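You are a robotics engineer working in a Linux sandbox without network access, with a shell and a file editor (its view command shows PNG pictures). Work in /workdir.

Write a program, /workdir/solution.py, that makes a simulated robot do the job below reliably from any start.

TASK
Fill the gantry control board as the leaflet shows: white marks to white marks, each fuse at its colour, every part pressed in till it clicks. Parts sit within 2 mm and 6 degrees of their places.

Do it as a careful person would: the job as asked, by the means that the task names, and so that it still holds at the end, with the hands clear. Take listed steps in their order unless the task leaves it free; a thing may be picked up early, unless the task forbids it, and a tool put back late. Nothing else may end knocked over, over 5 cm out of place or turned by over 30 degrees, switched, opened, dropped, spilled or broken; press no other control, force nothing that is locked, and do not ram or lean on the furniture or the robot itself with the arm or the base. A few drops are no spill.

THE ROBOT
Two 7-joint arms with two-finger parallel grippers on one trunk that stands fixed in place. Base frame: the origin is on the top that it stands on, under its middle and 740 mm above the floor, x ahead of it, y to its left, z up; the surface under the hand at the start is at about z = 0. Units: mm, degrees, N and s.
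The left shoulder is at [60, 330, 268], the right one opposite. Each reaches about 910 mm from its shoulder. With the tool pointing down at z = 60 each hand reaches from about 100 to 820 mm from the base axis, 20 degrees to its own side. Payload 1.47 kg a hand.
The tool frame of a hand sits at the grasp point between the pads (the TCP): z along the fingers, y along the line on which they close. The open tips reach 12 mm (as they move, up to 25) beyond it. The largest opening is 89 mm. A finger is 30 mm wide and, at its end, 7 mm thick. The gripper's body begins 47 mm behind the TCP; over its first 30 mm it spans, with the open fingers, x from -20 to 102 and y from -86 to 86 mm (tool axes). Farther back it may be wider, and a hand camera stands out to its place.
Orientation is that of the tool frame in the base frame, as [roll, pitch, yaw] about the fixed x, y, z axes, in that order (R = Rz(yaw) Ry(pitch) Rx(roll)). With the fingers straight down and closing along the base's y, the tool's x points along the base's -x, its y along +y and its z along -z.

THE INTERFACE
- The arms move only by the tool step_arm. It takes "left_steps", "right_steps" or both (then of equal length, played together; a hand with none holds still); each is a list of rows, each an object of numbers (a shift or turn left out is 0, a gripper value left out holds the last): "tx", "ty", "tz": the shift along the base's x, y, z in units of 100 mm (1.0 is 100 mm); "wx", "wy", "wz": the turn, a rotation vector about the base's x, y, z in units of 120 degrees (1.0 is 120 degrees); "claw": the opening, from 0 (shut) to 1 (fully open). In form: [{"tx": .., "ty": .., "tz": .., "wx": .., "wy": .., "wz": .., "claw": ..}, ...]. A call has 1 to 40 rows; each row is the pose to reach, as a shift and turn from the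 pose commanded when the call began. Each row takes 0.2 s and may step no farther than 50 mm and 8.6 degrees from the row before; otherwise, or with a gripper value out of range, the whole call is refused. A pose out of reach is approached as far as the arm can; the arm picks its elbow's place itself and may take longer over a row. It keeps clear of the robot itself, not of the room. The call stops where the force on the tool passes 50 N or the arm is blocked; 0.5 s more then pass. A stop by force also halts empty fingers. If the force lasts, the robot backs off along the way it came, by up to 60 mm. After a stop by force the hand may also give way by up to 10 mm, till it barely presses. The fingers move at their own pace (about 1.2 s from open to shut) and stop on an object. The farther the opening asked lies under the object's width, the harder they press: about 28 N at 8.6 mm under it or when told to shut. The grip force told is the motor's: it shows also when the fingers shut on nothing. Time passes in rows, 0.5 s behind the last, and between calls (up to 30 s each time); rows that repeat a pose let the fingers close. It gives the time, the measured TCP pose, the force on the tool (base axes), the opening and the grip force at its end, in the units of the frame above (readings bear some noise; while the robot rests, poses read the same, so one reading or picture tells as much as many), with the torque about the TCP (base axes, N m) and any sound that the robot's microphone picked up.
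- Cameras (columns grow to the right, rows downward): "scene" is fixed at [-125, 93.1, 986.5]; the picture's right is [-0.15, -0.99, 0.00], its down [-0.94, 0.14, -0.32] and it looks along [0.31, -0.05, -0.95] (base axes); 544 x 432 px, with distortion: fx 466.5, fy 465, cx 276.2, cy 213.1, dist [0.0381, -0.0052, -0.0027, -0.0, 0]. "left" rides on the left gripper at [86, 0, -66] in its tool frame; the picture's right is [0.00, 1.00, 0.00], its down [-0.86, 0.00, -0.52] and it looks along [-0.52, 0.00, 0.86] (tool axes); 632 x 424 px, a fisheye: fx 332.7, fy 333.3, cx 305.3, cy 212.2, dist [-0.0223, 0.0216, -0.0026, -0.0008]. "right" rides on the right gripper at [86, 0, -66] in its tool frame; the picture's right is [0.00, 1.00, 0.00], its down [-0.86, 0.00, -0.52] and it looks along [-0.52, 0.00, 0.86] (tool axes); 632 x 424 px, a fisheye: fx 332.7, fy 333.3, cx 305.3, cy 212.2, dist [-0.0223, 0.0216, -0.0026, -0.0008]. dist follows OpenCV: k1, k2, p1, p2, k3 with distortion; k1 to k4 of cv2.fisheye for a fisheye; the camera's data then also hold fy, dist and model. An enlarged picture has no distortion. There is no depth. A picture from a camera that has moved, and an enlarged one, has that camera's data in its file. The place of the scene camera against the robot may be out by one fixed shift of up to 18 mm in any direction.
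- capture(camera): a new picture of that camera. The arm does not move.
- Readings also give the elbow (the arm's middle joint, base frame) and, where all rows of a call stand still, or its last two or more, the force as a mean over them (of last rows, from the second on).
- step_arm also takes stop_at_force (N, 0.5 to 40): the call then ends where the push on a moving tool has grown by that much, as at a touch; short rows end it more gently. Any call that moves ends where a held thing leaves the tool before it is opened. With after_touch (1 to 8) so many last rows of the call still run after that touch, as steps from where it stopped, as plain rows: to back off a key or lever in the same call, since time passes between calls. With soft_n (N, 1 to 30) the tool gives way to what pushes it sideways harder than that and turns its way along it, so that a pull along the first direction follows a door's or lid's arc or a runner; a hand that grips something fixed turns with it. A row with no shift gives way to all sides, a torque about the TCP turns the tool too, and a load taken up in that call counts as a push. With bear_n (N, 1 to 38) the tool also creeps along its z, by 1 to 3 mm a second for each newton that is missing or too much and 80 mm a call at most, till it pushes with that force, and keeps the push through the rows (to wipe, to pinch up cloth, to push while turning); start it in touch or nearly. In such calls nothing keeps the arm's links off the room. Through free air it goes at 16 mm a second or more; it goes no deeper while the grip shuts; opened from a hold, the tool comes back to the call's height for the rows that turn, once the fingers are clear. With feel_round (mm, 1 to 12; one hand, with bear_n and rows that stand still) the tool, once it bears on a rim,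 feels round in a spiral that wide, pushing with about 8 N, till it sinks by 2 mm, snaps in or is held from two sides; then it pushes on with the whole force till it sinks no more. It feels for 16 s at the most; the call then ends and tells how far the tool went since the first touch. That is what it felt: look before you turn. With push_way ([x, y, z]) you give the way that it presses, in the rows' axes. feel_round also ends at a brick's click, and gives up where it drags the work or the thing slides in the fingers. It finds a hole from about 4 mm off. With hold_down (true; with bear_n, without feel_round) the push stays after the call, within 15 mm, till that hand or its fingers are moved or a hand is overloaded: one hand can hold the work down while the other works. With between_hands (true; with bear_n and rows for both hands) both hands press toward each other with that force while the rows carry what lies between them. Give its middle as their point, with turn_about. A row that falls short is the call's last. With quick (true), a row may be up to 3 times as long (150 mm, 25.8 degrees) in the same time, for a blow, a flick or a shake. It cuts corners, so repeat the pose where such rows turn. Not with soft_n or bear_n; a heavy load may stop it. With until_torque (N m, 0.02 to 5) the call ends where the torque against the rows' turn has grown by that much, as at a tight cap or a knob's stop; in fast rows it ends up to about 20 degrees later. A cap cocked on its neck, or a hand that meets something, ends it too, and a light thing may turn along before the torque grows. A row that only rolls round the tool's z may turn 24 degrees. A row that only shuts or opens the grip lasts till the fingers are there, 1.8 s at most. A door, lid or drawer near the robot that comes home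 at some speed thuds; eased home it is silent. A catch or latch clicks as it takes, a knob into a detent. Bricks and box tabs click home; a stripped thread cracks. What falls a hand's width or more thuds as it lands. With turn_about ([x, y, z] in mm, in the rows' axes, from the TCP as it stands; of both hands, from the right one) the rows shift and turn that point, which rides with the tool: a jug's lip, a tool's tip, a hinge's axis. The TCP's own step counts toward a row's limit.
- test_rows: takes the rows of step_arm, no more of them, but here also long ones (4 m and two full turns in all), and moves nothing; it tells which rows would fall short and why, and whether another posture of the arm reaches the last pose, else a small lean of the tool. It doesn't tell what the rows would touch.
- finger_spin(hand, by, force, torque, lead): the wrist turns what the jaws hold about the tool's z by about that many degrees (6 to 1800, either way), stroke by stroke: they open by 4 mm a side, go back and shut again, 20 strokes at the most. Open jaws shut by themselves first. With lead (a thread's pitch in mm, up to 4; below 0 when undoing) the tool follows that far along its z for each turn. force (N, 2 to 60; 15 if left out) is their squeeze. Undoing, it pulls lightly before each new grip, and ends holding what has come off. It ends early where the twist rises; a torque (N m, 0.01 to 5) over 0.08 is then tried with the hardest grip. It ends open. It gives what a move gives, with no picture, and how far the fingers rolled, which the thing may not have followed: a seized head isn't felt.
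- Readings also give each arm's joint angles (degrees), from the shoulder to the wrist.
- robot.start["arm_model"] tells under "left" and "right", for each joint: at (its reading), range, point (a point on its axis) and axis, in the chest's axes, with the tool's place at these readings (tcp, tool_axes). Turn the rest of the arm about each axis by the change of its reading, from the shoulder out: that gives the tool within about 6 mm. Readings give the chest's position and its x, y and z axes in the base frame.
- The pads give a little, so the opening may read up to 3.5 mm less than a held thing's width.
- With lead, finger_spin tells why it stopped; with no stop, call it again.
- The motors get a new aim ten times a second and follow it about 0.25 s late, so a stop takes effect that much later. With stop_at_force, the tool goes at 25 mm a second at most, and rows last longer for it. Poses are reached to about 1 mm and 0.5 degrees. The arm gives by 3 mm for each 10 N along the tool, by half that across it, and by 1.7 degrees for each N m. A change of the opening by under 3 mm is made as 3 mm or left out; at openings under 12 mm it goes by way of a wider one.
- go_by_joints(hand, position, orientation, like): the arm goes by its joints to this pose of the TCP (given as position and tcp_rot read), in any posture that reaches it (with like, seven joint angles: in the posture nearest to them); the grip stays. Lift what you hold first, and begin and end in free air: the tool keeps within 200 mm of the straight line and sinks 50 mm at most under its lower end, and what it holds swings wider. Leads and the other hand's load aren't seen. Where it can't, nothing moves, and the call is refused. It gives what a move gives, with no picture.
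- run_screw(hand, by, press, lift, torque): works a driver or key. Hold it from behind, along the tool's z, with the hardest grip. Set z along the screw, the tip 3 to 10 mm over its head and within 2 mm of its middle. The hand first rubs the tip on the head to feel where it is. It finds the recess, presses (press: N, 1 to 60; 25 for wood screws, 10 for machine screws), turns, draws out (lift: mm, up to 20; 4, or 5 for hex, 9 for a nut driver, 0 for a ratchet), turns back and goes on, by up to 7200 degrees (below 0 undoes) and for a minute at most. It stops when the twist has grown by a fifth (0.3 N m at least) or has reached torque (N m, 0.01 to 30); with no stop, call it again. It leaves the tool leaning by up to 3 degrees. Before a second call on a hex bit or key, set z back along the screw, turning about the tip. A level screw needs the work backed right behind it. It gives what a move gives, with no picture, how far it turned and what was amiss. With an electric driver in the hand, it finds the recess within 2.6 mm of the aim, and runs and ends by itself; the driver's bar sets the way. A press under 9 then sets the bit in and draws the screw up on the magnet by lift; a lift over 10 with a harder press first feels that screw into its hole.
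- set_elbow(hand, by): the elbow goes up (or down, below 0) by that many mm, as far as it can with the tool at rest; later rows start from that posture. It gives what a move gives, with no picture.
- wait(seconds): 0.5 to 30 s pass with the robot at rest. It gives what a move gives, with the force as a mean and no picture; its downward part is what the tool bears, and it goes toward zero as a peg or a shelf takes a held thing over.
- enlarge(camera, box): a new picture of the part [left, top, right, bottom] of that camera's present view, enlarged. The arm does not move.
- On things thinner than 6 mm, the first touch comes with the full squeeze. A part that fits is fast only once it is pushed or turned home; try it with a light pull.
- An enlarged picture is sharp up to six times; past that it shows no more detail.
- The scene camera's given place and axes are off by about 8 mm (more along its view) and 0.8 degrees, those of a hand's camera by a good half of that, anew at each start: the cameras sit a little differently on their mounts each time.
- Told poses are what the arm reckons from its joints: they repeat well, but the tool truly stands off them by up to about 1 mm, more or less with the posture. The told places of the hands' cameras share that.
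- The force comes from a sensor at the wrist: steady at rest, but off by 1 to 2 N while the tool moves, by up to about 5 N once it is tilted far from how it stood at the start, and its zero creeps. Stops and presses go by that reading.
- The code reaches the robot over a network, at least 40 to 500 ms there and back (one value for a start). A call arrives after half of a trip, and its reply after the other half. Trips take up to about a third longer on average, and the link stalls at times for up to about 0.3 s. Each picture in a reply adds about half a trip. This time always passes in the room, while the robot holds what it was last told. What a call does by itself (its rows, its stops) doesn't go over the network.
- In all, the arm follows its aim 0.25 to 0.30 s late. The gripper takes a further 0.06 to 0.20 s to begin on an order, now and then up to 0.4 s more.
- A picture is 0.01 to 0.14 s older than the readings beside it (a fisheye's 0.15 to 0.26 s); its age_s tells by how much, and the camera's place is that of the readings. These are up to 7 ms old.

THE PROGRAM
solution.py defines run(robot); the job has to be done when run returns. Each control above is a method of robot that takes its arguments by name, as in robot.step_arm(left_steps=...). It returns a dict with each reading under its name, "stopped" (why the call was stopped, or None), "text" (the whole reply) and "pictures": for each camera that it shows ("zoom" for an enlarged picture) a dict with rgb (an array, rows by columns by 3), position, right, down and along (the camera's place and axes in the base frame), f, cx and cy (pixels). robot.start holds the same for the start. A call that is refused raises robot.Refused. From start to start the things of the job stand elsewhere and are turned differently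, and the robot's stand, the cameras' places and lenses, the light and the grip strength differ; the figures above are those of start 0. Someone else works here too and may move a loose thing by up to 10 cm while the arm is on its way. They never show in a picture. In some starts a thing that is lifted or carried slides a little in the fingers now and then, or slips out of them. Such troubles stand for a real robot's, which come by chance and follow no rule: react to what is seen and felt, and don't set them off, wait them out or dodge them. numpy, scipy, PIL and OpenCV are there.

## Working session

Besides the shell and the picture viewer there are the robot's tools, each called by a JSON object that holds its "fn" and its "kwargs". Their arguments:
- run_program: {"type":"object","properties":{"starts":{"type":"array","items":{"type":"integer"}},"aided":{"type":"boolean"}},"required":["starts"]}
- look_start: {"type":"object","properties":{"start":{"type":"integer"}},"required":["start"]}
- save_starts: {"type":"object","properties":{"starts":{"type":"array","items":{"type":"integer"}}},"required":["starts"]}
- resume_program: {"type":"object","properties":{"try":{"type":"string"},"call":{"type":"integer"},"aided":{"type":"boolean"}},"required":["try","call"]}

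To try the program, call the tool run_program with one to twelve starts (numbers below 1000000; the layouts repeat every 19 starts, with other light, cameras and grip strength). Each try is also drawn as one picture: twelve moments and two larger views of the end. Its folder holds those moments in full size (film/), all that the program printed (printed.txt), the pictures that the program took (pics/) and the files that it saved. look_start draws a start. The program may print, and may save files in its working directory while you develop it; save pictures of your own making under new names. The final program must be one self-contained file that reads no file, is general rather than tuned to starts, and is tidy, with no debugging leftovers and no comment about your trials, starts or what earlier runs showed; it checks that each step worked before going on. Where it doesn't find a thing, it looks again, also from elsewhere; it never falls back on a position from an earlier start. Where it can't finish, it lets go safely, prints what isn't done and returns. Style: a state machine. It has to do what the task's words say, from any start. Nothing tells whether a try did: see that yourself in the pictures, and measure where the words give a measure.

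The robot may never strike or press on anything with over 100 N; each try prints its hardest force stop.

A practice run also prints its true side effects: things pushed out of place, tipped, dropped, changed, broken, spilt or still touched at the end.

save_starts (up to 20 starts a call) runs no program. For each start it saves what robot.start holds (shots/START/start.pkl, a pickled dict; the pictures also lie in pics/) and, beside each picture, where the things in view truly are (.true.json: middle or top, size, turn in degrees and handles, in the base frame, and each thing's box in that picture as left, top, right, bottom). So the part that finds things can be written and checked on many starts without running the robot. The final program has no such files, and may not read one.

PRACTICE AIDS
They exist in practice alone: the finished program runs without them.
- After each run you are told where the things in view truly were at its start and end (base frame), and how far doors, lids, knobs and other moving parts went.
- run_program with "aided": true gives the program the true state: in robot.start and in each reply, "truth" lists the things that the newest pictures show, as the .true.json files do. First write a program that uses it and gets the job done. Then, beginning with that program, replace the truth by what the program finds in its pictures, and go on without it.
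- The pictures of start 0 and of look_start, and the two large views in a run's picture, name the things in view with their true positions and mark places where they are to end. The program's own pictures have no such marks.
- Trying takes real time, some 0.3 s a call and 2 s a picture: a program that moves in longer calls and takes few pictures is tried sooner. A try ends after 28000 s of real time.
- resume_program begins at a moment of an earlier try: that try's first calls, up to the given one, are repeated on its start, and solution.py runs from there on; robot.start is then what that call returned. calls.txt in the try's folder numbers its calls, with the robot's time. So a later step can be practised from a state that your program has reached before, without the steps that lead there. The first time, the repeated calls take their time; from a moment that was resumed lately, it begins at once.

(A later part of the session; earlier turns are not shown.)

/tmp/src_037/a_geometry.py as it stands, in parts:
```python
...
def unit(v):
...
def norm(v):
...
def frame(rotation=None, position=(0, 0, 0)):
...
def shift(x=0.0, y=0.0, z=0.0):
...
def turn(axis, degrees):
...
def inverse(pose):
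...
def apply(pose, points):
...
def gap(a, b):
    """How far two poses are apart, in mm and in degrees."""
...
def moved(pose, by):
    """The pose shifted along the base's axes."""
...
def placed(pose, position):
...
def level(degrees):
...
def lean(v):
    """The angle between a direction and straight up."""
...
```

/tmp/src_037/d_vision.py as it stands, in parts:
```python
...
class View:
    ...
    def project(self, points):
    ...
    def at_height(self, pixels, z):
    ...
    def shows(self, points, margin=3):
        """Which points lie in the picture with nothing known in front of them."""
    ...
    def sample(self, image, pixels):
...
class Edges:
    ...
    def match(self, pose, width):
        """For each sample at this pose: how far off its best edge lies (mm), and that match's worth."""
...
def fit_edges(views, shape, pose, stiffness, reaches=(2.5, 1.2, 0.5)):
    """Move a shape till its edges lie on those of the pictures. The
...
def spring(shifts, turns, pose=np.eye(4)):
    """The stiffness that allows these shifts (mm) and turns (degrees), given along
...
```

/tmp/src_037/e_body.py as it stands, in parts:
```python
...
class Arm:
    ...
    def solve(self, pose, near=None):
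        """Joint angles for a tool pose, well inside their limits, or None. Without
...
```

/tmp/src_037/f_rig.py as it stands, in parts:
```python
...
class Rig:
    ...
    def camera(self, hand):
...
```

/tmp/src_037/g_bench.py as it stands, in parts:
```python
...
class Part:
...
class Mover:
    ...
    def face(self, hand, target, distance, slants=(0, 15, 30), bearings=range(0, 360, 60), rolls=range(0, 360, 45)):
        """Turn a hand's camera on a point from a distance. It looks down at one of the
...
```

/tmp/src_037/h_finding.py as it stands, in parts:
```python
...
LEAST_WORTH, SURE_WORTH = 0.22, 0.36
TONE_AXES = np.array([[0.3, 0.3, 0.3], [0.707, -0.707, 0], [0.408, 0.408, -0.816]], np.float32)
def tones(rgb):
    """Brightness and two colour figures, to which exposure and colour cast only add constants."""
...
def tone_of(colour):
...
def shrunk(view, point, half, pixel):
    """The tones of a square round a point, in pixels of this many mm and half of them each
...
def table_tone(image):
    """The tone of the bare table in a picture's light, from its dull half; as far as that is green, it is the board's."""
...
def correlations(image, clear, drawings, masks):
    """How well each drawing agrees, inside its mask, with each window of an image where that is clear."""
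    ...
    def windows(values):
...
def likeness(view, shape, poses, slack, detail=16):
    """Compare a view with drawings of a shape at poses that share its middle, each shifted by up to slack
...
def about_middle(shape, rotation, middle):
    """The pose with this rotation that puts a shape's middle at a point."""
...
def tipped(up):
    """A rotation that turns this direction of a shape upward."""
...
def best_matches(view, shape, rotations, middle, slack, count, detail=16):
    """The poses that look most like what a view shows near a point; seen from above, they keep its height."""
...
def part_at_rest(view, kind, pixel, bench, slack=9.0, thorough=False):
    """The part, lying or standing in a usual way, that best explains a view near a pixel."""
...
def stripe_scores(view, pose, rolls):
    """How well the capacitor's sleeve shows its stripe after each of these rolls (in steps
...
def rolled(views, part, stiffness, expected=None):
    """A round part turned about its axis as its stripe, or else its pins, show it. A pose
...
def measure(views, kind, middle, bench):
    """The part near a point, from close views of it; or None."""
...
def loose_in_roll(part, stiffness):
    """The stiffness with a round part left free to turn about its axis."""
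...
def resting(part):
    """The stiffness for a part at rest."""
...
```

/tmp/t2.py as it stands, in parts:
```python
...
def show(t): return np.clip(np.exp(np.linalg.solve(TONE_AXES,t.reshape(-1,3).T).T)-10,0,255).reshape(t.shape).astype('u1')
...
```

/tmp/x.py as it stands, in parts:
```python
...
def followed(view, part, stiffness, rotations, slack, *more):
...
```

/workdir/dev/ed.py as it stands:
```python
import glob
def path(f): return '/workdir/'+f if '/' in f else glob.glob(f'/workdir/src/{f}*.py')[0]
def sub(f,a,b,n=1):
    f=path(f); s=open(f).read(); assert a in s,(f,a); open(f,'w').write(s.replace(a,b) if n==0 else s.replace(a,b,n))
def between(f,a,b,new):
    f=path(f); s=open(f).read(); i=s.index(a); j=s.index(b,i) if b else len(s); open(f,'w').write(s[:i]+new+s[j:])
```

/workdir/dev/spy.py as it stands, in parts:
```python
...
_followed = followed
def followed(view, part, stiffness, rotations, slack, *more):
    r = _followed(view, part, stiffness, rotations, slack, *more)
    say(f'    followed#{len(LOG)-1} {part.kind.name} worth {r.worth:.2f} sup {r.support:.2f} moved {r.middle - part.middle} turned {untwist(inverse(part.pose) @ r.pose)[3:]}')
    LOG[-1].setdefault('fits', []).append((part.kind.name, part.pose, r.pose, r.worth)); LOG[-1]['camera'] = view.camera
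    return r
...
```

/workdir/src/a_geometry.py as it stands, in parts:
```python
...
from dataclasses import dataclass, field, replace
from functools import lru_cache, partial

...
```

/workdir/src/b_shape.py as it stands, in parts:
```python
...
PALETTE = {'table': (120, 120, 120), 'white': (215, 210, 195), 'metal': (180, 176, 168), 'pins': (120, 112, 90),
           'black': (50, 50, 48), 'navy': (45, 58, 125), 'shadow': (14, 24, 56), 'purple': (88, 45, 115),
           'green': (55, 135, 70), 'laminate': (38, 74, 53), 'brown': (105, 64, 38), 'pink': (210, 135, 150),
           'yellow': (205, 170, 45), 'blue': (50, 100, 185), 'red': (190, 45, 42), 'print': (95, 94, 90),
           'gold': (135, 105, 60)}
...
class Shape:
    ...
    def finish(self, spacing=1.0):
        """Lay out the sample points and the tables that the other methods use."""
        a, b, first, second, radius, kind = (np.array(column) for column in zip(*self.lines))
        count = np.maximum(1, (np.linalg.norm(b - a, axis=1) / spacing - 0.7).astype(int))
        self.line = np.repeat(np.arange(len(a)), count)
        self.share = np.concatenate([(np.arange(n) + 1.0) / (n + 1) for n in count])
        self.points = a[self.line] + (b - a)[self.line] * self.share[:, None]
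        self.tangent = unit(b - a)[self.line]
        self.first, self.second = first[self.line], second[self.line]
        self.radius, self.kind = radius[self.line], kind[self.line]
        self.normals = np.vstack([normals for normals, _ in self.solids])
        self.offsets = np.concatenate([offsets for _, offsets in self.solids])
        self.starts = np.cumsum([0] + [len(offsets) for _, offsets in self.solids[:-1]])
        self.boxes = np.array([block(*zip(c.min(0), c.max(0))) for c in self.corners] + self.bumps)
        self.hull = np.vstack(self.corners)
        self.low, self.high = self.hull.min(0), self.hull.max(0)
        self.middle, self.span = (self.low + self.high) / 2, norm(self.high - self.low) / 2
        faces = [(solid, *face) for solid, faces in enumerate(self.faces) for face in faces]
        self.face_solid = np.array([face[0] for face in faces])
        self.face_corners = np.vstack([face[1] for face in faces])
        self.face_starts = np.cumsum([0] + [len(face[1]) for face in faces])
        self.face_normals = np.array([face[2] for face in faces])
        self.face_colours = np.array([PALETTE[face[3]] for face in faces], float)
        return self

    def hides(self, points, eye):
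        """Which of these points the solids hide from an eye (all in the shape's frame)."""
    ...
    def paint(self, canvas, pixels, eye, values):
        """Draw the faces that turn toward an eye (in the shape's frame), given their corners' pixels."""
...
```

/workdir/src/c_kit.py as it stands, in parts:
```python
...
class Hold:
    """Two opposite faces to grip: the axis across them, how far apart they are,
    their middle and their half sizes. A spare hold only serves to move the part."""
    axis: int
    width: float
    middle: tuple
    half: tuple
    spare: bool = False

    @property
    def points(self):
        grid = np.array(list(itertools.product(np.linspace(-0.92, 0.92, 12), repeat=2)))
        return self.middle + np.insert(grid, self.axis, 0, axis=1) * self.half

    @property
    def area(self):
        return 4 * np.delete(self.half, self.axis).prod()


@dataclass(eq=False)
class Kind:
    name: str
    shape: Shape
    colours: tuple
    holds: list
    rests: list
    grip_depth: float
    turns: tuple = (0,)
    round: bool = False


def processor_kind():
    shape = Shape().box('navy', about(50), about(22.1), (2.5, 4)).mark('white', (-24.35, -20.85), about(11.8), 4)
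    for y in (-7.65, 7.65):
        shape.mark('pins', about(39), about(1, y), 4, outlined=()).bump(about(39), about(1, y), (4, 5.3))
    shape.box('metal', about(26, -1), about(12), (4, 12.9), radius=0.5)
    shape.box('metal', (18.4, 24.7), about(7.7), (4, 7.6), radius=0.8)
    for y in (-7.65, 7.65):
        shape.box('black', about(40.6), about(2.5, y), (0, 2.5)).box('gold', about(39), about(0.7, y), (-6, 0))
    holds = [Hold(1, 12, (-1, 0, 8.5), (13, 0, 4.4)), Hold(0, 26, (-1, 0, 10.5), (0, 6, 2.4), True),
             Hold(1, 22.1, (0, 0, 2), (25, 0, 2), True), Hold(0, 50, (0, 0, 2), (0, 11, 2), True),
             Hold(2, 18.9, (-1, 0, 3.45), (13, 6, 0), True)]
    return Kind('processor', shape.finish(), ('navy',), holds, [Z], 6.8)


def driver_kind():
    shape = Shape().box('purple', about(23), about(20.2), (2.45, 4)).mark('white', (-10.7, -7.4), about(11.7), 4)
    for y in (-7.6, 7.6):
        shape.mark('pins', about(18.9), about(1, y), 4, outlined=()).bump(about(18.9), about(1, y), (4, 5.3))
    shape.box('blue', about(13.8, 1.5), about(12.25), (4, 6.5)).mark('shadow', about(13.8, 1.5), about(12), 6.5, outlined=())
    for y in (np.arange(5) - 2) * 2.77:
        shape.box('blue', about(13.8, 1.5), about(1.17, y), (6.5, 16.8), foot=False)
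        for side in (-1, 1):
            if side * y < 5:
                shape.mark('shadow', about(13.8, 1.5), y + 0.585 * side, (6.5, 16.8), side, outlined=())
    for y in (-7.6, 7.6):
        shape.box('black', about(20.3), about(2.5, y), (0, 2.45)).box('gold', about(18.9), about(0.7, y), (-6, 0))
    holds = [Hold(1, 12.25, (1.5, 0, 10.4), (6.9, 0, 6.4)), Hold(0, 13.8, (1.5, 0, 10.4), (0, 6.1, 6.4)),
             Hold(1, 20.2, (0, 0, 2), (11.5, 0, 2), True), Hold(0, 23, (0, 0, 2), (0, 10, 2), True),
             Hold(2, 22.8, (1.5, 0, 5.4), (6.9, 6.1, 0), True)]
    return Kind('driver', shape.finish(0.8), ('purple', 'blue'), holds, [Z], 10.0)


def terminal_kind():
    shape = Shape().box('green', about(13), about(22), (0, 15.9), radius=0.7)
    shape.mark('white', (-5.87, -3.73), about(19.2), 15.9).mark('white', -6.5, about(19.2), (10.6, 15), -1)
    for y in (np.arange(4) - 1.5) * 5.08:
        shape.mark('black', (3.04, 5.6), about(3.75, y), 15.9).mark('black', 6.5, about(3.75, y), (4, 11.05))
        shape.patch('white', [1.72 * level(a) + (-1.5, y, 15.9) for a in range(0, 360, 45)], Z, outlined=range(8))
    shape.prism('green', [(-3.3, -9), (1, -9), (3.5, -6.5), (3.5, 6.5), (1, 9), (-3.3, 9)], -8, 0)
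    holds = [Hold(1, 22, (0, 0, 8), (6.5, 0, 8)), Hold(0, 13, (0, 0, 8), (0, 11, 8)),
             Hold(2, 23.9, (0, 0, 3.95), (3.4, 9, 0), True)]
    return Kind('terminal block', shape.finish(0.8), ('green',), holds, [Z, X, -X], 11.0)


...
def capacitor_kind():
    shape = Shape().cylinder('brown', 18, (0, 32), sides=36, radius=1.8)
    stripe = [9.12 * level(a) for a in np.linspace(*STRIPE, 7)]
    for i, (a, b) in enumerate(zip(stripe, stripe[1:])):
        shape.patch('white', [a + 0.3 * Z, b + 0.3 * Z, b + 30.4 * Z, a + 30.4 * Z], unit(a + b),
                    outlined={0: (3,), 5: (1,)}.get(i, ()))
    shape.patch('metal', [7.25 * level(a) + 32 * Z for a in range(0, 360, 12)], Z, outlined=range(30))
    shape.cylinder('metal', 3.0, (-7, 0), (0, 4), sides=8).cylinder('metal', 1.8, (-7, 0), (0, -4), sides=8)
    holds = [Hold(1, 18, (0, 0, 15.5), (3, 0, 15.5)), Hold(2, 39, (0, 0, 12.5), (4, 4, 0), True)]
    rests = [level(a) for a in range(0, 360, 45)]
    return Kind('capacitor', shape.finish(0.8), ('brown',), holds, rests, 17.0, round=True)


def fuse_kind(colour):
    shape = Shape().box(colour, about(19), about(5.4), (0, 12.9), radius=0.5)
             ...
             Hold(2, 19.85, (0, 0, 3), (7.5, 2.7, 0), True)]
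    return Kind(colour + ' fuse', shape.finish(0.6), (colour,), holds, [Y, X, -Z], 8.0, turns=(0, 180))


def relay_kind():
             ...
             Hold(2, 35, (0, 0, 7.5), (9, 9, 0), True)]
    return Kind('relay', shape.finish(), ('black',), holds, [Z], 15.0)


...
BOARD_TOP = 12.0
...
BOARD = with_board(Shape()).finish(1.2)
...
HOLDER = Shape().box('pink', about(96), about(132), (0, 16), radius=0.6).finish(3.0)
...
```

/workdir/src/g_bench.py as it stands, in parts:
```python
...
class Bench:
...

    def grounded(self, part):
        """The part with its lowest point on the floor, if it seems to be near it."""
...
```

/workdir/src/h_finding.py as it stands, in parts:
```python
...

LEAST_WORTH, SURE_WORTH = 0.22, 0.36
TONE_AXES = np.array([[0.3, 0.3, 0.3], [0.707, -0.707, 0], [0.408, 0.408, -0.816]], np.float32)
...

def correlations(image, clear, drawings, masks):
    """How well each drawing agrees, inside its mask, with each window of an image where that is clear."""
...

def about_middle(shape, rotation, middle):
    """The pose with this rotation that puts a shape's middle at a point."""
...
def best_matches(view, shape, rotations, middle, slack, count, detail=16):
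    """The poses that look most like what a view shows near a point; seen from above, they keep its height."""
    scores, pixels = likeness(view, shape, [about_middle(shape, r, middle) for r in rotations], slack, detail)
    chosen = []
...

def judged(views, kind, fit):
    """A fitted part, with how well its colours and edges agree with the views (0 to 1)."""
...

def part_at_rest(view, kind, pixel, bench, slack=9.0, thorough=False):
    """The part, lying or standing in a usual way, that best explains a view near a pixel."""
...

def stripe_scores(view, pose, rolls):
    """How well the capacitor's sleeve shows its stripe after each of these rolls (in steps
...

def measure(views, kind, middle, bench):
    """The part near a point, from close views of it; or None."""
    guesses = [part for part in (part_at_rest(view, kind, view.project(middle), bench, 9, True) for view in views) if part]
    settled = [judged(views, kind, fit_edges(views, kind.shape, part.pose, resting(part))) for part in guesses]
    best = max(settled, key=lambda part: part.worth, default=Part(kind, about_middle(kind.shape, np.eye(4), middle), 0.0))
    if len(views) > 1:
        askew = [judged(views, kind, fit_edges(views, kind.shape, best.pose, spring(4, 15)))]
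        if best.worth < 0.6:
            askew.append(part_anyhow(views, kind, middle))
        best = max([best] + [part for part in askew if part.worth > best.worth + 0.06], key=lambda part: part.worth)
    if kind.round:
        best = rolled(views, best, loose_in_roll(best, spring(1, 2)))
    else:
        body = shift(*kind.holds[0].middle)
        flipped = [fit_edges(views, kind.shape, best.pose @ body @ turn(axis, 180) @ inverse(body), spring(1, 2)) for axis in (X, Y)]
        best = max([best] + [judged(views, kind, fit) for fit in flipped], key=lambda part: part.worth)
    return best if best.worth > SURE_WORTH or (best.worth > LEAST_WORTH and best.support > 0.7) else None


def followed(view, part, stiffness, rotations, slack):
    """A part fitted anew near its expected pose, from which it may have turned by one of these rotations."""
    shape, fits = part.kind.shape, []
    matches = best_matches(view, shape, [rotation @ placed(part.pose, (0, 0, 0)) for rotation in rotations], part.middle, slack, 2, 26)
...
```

View /workdir/viz/a.png

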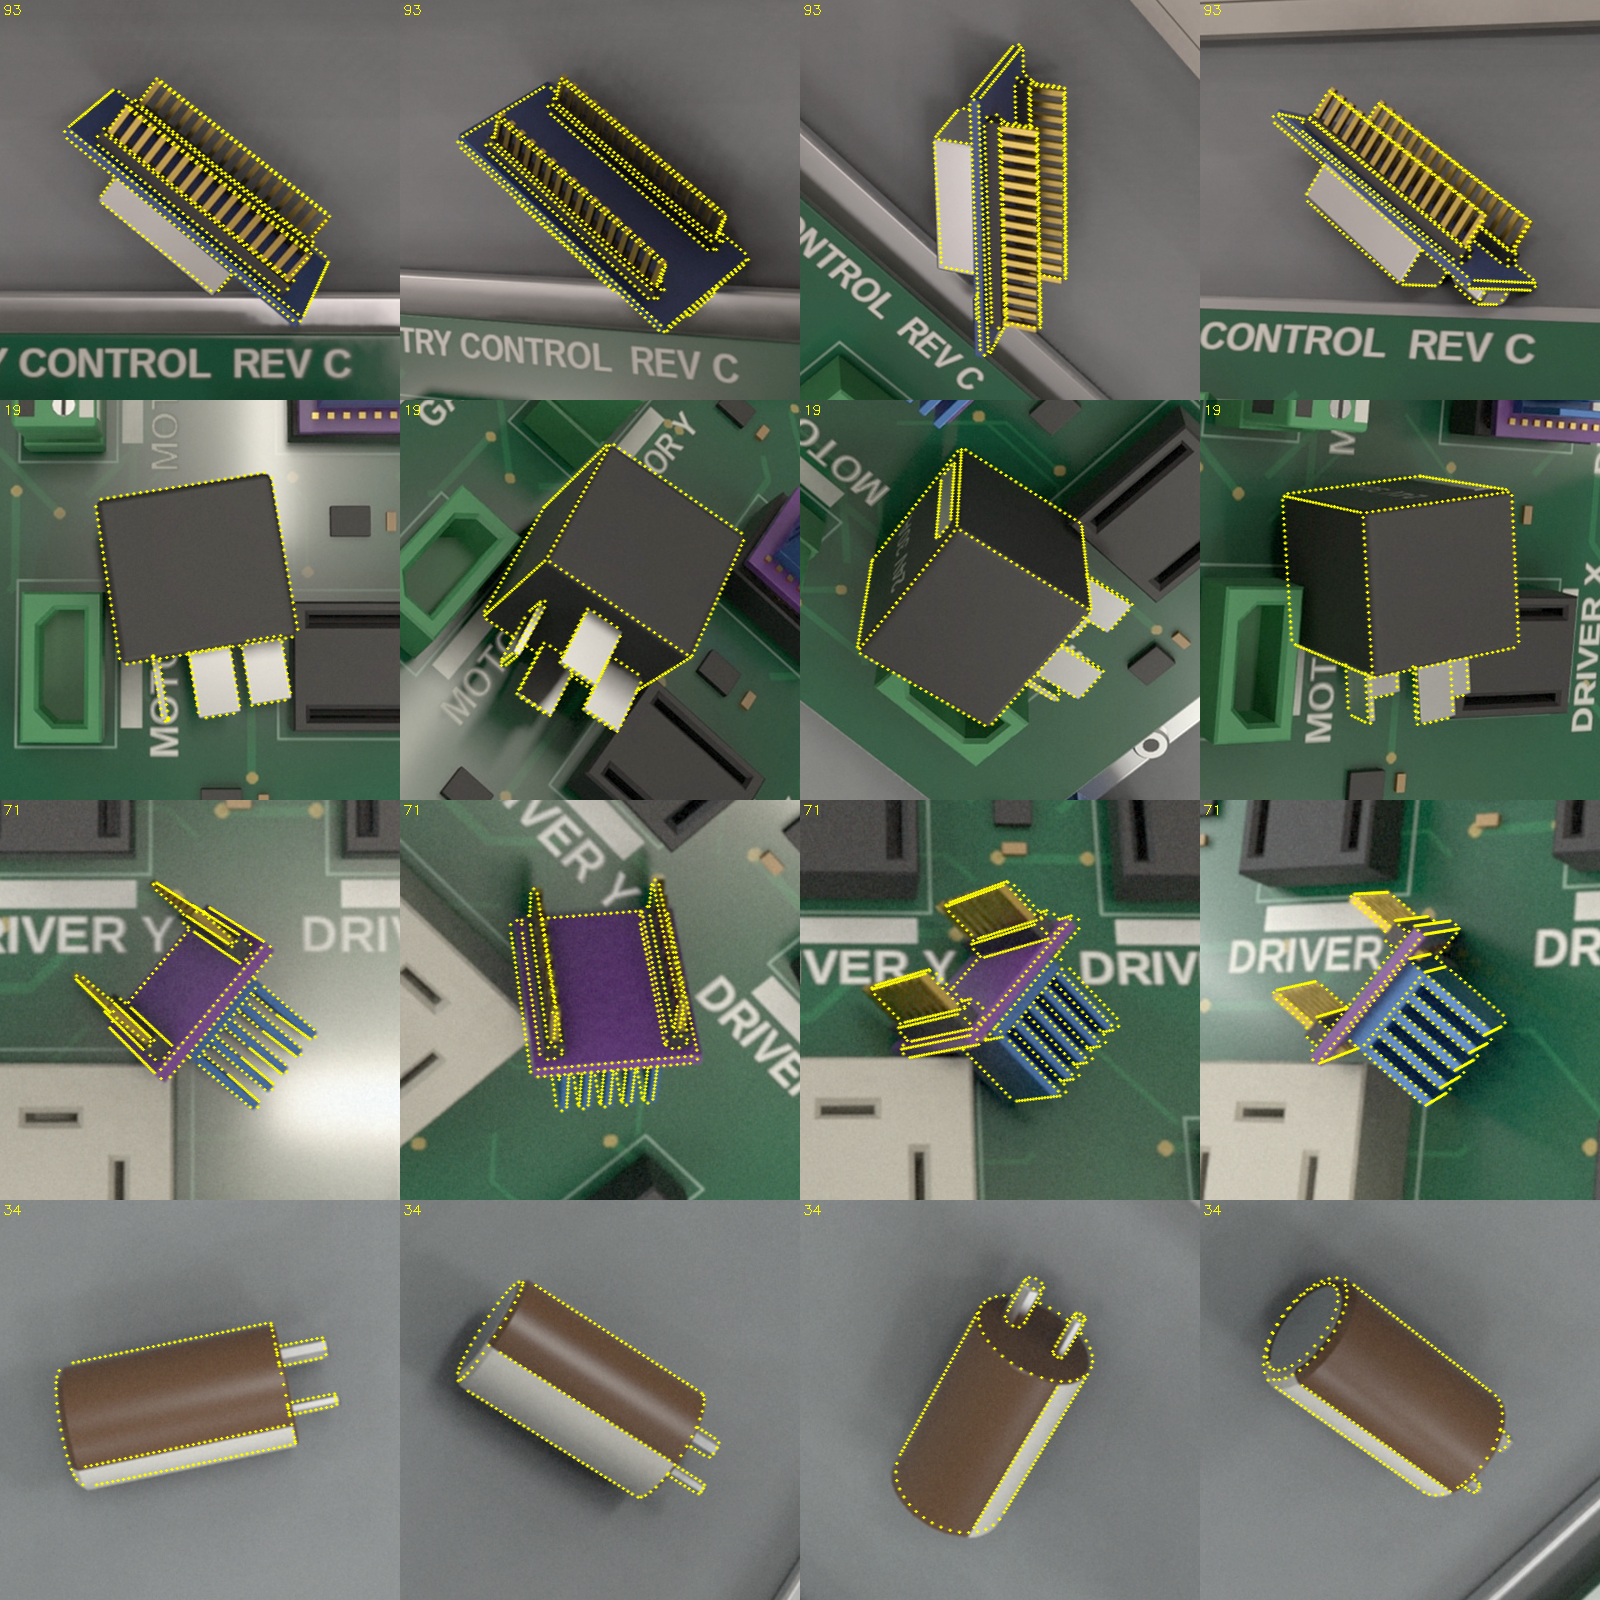

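```bash
cd /workdir/dev; cp -r ../src /tmp/src_038; python - <<'E'
from ed import *
between('h','def correlations(','def about_middle(','''def windows(values, size):
    """Each square piece of an image as one row for each of its channels."""
    return np.lib.stride_tricks.sliding_window_view(values, (size, size), (0, 1)).reshape(-1, size * size)


def tone_agreement(image, clear, drawings, masks):
    """How well the tones of each drawing agree, inside its mask, with each window of an image where that is clear."""
    count, size = drawings.shape[:2]
    drawings, masks = drawings.reshape(count, -1, 3), masks / masks.sum(1, keepdims=True)
    weighted = drawings.transpose(0, 2, 1) * masks[:, None]
    seen, valid = windows(image * clear[..., None], size), np.ones_like(masks[:1]) if clear.all() else windows(clear, size)
    share = valid @ masks.T + 1e-6
    seen_mean = (seen @ masks.T).reshape(-1, 3, count) / share[:, None]
    drawn_mean = (valid @ weighted.reshape(3 * count, -1).T).reshape(-1, count, 3).transpose(0, 2, 1) / share[:, None]
    agreement = seen.reshape(len(seen) // 3, -1) @ weighted.reshape(count, -1).T / share - (seen_mean * drawn_mean).sum(1)
    seen_spread = np.maximum(windows((image ** 2).sum(2) * clear, size) @ masks.T / share - (seen_mean ** 2).sum(1), 0) + 0.002
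    drawn_spread = np.maximum(valid @ ((drawings ** 2).sum(2) * masks).T / share - (drawn_mean ** 2).sum(1), 0) + 1e-4
    scale = np.sqrt(np.sqrt(seen_spread * drawn_spread) * (seen_spread + drawn_spread) / 2)
    return agreement / scale * np.sqrt(np.minimum(share / 0.6, 1))


def edge_ways(images):
    """The direction of the edge at each pixel, as a vector at twice its angle that is short where there is none."""
    down, right = np.gradient(images, axis=(-3, -2))
    across, along, mixed = (np.einsum('...i,...i', *pair) for pair in ((right, right), (down, down), (right, down)))
    return np.stack([across - along, 2 * mixed], -1) / (across + along + 0.035 ** 2)[..., None]


def edge_agreement(image, clear, drawings, masks):
    """The same for the directions of their edges, which hardly depend on what lies behind a part."""
    count, size = drawings.shape[:2]
    seen, drawn = edge_ways(image) * clear[..., None], edge_ways(drawings).reshape(count, -1, 2)
    agreement = windows(seen, size).reshape(-1, 2 * size * size) @ drawn.transpose(0, 2, 1).reshape(count, -1).T
    lengths = (drawn ** 2).sum(2)
    drawn_spread = np.maximum(windows(clear, size) @ lengths.T, 0.6 * lengths.sum(1))
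    return agreement / np.sqrt(drawn_spread * (windows((seen ** 2).sum(2), size) @ masks.T) + 1e-6)


class Likeness:
    """How well drawings of a shape, at poses that share its middle, agree with a view when shifted by up to slack mm."""

    def __init__(self, view, shape, poses, slack, detail):
        middle, pixel = apply(poses[0], shape.middle), shape.span / detail
        half, self.reach = int(detail) + 3, int(np.ceil(slack / pixel))
        self.view, self.centre, self.step = view, view.project(middle), view.scale(middle) * pixel
        image, clear = shrunk(view, middle, half + self.reach, pixel)
        outside = clear > 0
        outside[2:-2, 2:-2] = False
        rim = image[outside] if outside.any() else image[0]
        image, ground = image - table_tone(rim), np.median(rim, axis=0) - table_tone(rim) + tones(PALETTE['table'])
        ground = np.maximum(np.exp(np.linalg.solve(TONE_AXES, ground)) - 10, 0)
        blank = np.tile(np.r_[ground, 0].astype(np.float32), (8 * half + 4, 8 * half + 4, 1))
        drawings, masks = map(np.array, zip(*(self.drawing(shape, pose, blank.copy()) for pose in poses)))
        self.scores = (tone_agreement(image, clear, drawings, masks) + 2 * edge_agreement(image, clear, drawings, masks)) / 3

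    def drawing(self, shape, pose, canvas):
        """The tones of a shape as drawn on a canvas of four times the resolution, and a mask round it."""
        shade = 0.7 + 0.3 * np.maximum(shape.face_normals @ pose[2, :3], -0.5)
        values = np.c_[shape.face_colours * shade[:, None], np.ones(len(shade))].tolist()
        pixels = 4 * (self.view.project(apply(pose, shape.face_corners)) - self.centre) / self.step + (len(canvas) - 1) / 2
        shape.paint(canvas, pixels, apply(inverse(pose), self.view.eye), values)
        canvas = cv2.GaussianBlur(cv2.resize(canvas, None, fx=0.25, fy=0.25, interpolation=cv2.INTER_AREA), (3, 3), 0.55)
        return tones(canvas[..., :3]), np.minimum(cv2.blur(canvas[..., 3], (7, 7)) * 3, 1).ravel()

    def best(self):
        """Each pose's best score, and the pixel where the shape's middle then shows."""
        rows, columns = np.divmod(self.scores.argmax(0), 2 * self.reach + 1)
        return self.scores.max(0), self.centre + self.step * (np.c_[columns, rows] - self.reach)

    def at(self, points):
        """The scores of all poses with the shape's middle at each of these points."""
        shifts = np.round((self.view.project(points) - self.centre) / self.step).astype(int)
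        columns, rows = np.clip(shifts + self.reach, 0, 2 * self.reach).T
        return self.scores[rows * (2 * self.reach + 1) + columns]


''')
sub('h',"scores, pixels = likeness(view, shape, [about_middle(shape, r, middle) for r in rotations], slack, detail)","scores, pixels = Likeness(view, shape, [about_middle(shape, r, middle) for r in rotations], slack, detail).best()")
between('h','def judged(','def part_at_rest(','''def hue_agreement(view, kind, pose):
    """Whether a part shows in its own colour and not in another: from 1 to 0."""
    shape, eye = kind.shape, apply(inverse(pose), view.eye)
    own = (shape.dot_colours == kind.colours[0]) & ((unit(eye - shape.dots) * shape.dot_normals).sum(1) > 0.25)
    points = apply(pose, shape.dots[own & ~shape.hides(shape.dots, eye)])
    points = points[view.shows(points)]
    if len(points) < 3 or kind.colours[0] == 'black':
        return 1.0
    seen = np.median(tones(view.sample(view.smooth, view.project(points)[None])[0]), axis=0) - view.table
    return float(np.clip((unit(seen[1:]) @ unit(tone_of(kind.colours[0])[1:]) - 0.5) / 0.3, 0, 1))


def judged(views, kind, fit):
    """A fitted part, with how well its looks and edges agree with the views (0 to 1)."""
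    alike = np.mean([Likeness(view, kind.shape, [fit.pose], 0.1, 22).scores.max() for view in views])
    hue = max(hue_agreement(view, kind, fit.pose) for view in views)
    support = fit.support if len(views) == 1 else np.mean(
        [fit_edges([view], kind.shape, fit.pose, spring(0.5, 0.01), (0.8,)).support for view in views])
    return Part(kind, fit.pose, max(alike, 0) * hue * support, support)


def best_of(parts):
    return max(parts, key=lambda part: part.worth, default=None)


''')
between('h','def part_at_rest(','def stripe_scores(','''def part_at_rest(view, kind, pixel, bench, slack):
    """The part, lying or standing in a usual way, that best explains a view near a pixel; or None."""
    shape, floor, matches = kind.shape, bench.floor(view.at_height(pixel, 12)), []
    rests = [(up, floor - ((shape.hull - shape.middle) @ up).min()) for up in kind.rests]
    if floor >= HOLDER.high[2]:
        rests.append((Z, floor + shape.middle[2]))
    for up, height in rests:
        rotations = [turn(Z, a) @ tipped(up) for a in range(0, 360, 12)]
        matches += best_matches(view, shape, rotations, view.at_height(pixel, height), slack, 2)
    best = sorted(matches, key=lambda match: -match[0])[:3]
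    fits = []
    for score, pose in best:
        if score > max(0.36, best[0][0] - 0.08):
            rotations = [turn(Z, a) @ placed(pose, (0, 0, 0)) for a in range(-9, 10, 3)]
            pose = best_matches(view, shape, rotations, apply(pose, shape.middle), 1.5, 1, 28)[0][1]
            fits.append(fit_edges([view], shape, pose, resting(Part(kind, pose)), (1.4, 0.8, 0.5)))
    return best_of(judged([view], kind, fit) for fit in fits)


@lru_cache(None)
def all_rotations(kind):
    """Rotations that cover each way in which a kind of part may lie."""
    ups = [level(137.5 * i) * np.sqrt(1 - z * z) + z * Z for i, z in enumerate(np.linspace(-0.98, 0.98, 70))]
    ups = [X, Y, Z, -X, -Y, -Z] + [up for up in ups if np.abs(up).max() < 0.97]
    return [turn(Z, a) @ tipped(up) for up in ups if len(kind.turns) == 1 or up[1] > -0.1 for a in range(0, 360, 20)]


def poses_seen(views, kind, middle, slack, count):
    """The poses, turned in any way, in which a part near a point would look most like what the views show."""
    shape, rotations, chosen = kind.shape, all_rotations(kind), []
    offsets = np.array(list(itertools.product(np.arange(-slack, slack, shape.span / 12), repeat=3)))
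    offsets = offsets[np.linalg.norm(offsets, axis=1) < slack]
    poses = [about_middle(shape, rotation, middle) for rotation in rotations]
    scores = sum(Likeness(view, shape, poses, slack, 13).at(middle + offsets) for view in views) / len(views)
    scores -= 0.02 * (offsets ** 2).sum(1, keepdims=True) / slack ** 2
    for i in np.argsort(-scores.max(0))[:20 * count]:
        if len(chosen) < count and all(kind.angle_between(poses[i], other) > 25 for other in chosen):
            chosen.append(moved(poses[i], offsets[scores[:, i].argmax()]))
    return chosen


''')
between('h','def measure(','def followed(','''def measure(views, kind, middle, bench):
    """The part near a point, from close views of it; or None. One that nearly lies flat is taken to do so."""
    def fitted(pose, stiffness, reaches=(1.6, 0.9, 0.5)):
        part = judged(views, kind, fit_edges(views, kind.shape, pose, stiffness, reaches))
        return replace(part, worth=part.worth * np.exp(-(max(bench.sunk_in(part) - 2, 0) / 5) ** 2))

    def finished(part):
        up = part.pose[2, :3]
        nearest = max((X, Y, Z, -X, -Y, -Z, unit(up * (1, 1, 0)) * kind.round), key=lambda way: way @ up)
        if nearest @ up > 0.99:
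            pose = about_middle(kind.shape, part.pose @ turn(np.cross(nearest, up), np.degrees(np.arccos(min(nearest @ up, 1)))), part.middle)
            flat = fitted(pose, resting(Part(kind, pose)))
            part = flat if flat.worth > part.worth - 0.04 else part
        return rolled(views, part, loose_in_roll(part, spring(1, 0.3))) if kind.round else part

    best = best_of(fitted(pose, spring(4, 15), (2.5, 1.8, 1.2, 0.8, 0.5)) for pose in poses_seen(views, kind, middle, 15, 10))
    twins = sorted([best] + [fitted(best.pose @ twin, spring(2, 5)) for twin in kind.twins], key=lambda part: -part.worth)
    best = best_of(map(finished, twins[:1 + kind.round]))
    return best if best.worth > SURE_WORTH else None


''')
sub('h','LEAST_WORTH, SURE_WORTH = 0.22, 0.36','LEAST_WORTH, SURE_WORTH = 0.22, 0.25')
# shapes: dots on the faces
sub('b',"""        self.face_colours = np.array([PALETTE[face[3]] for face in faces], float)
""","""        self.face_colours = np.array([PALETTE[face[3]] for face in faces], float)
        dots = [((corner + corners.mean(0)) / 2, normal, colour) for _, corners, normal, colour in faces for corner in corners]
        self.dots, self.dot_normals, self.dot_colours = (np.array(column) for column in zip(*dots))
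""")
# kinds
sub('c','''@dataclass(eq=False)
class Kind:
    name: str
    shape: Shape
    colours: tuple
    holds: list
    rests: list
    grip_depth: float
    turns: tuple = (0,)
    round: bool = False
''','''@dataclass(eq=False)
class Kind:
    """Rests are the directions that usually point up, twins the motions after which
    a part looks much the same, and turns the ways round in which it may be seated."""
    name: str
    shape: Shape
    colours: tuple
    holds: list
    rests: list
    twins: list
    grip_depth: float
    turns: tuple = (0,)
    round: bool = False

    def angle_between(self, first, second):
        """How far two poses are turned from each other, but for what makes no difference."""
        if self.round:
            return lean(first[:3, :3].T @ second[:3, 2])
        return min(gap(first @ turn(Z, a), second)[1] for a in self.turns)


def turns_about(point, rotations):
    return [shift(*point) @ rotation @ inverse(shift(*point)) for rotation in rotations]


HALF_TURNS = [turn(axis, 180) for axis in (X, Y, Z)]
CUBE_TURNS = [frame(rotation) for rotation in Rotation.create_group('O').as_matrix() if np.trace(rotation) < 2.5]
''')
sub('c',"holds, [Z], 6.8)","holds, [Z], [turn(Z, 180), *turns_about((-1, 0, 0), HALF_TURNS[2:])], 6.8)")
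sub('c',"""    return Kind('driver', shape.finish(0.8), ('purple', 'blue'), holds, [Z], 10.0)""","""    twins = [turn(Z, a) for a in (90, 180, 270)] + turns_about((1.5, 0, 0), HALF_TURNS[2:])
    return Kind('driver', shape.finish(0.8), ('purple', 'blue'), holds, [Z], twins, 10.0)""")
sub('c',"""    return Kind('terminal block', shape.finish(0.8), ('green',), holds, [Z, X, -X], 11.0)""","""    return Kind('terminal block', shape.finish(0.8), ('green',), holds, [Z, X, -X], turns_about((0, 0, 8), HALF_TURNS), 11.0)""")
sub('c',"holds, rests, 17.0, round=True)","holds, rests, turns_about((0, 0, 16), [turn(Y, 180)]), 17.0, round=True)")
sub('c',"""    return Kind(colour + ' fuse', shape.finish(0.6), (colour,), holds, [Y, X, -Z], 8.0, turns=(0, 180))""","""    twins = turns_about((0, 0, 6.45), [turn(Y, 180)])
    return Kind(colour + ' fuse', shape.finish(0.6), (colour,), holds, [Y, X, -Z], twins, 8.0, turns=(0, 180))""")
sub('c',"holds, [Z], 15.0)","holds, [Z], turns_about((0, 0, 12.5), CUBE_TURNS), 15.0)")
sub('d','''    @property
    def eye(self):
        return self.camera[:3, 3]
''','''    @property
    def eye(self):
        return self.camera[:3, 3]

    @cached_property
    def table(self):
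        return table_tone(tones(self.smooth[::8, ::8]))
''')
sub('a',"from functools import lru_cache, partial","from functools import cached_property, lru_cache, partial")
sub('g','''    def grounded(self, part):''','''    def sunk_in(self, part):
        """How deep a part seems to reach into the table or the board."""
        hull = part.hull
        over_board = (np.abs(apply(inverse(self.board), hull)) < BOARD.high - 2)[:, :2].all(1)
        return (BOARD_TOP * over_board - hull[:, 2]).max()

    def grounded(self, part):''')
E
time python t_drop.py 'range(120)' 'measure(V[1:4],kind,guess,b)'
```

```text
10 processor tilt 0 z 10.0 WRONG (array([  0.8,   0.5, 179.7]), np.float64(0.37), np.float64(0.6))
39 processor tilt 180 z 22.0 WRONG (array([  0.4,   0.7, 179.8]), np.float64(0.41), np.float64(0.58))
73 driver tilt 133 z 13.0 WRONG (array([  0.7,   0.4, 179.9]), np.float64(0.44), np.float64(0.68))
93 processor tilt 119 z 10.0 none None
right/wrong/none [116, 3, 1] time 2.657634734841666
real	2m47.097s
user	5m17.155s
sys	0m7.100s
```

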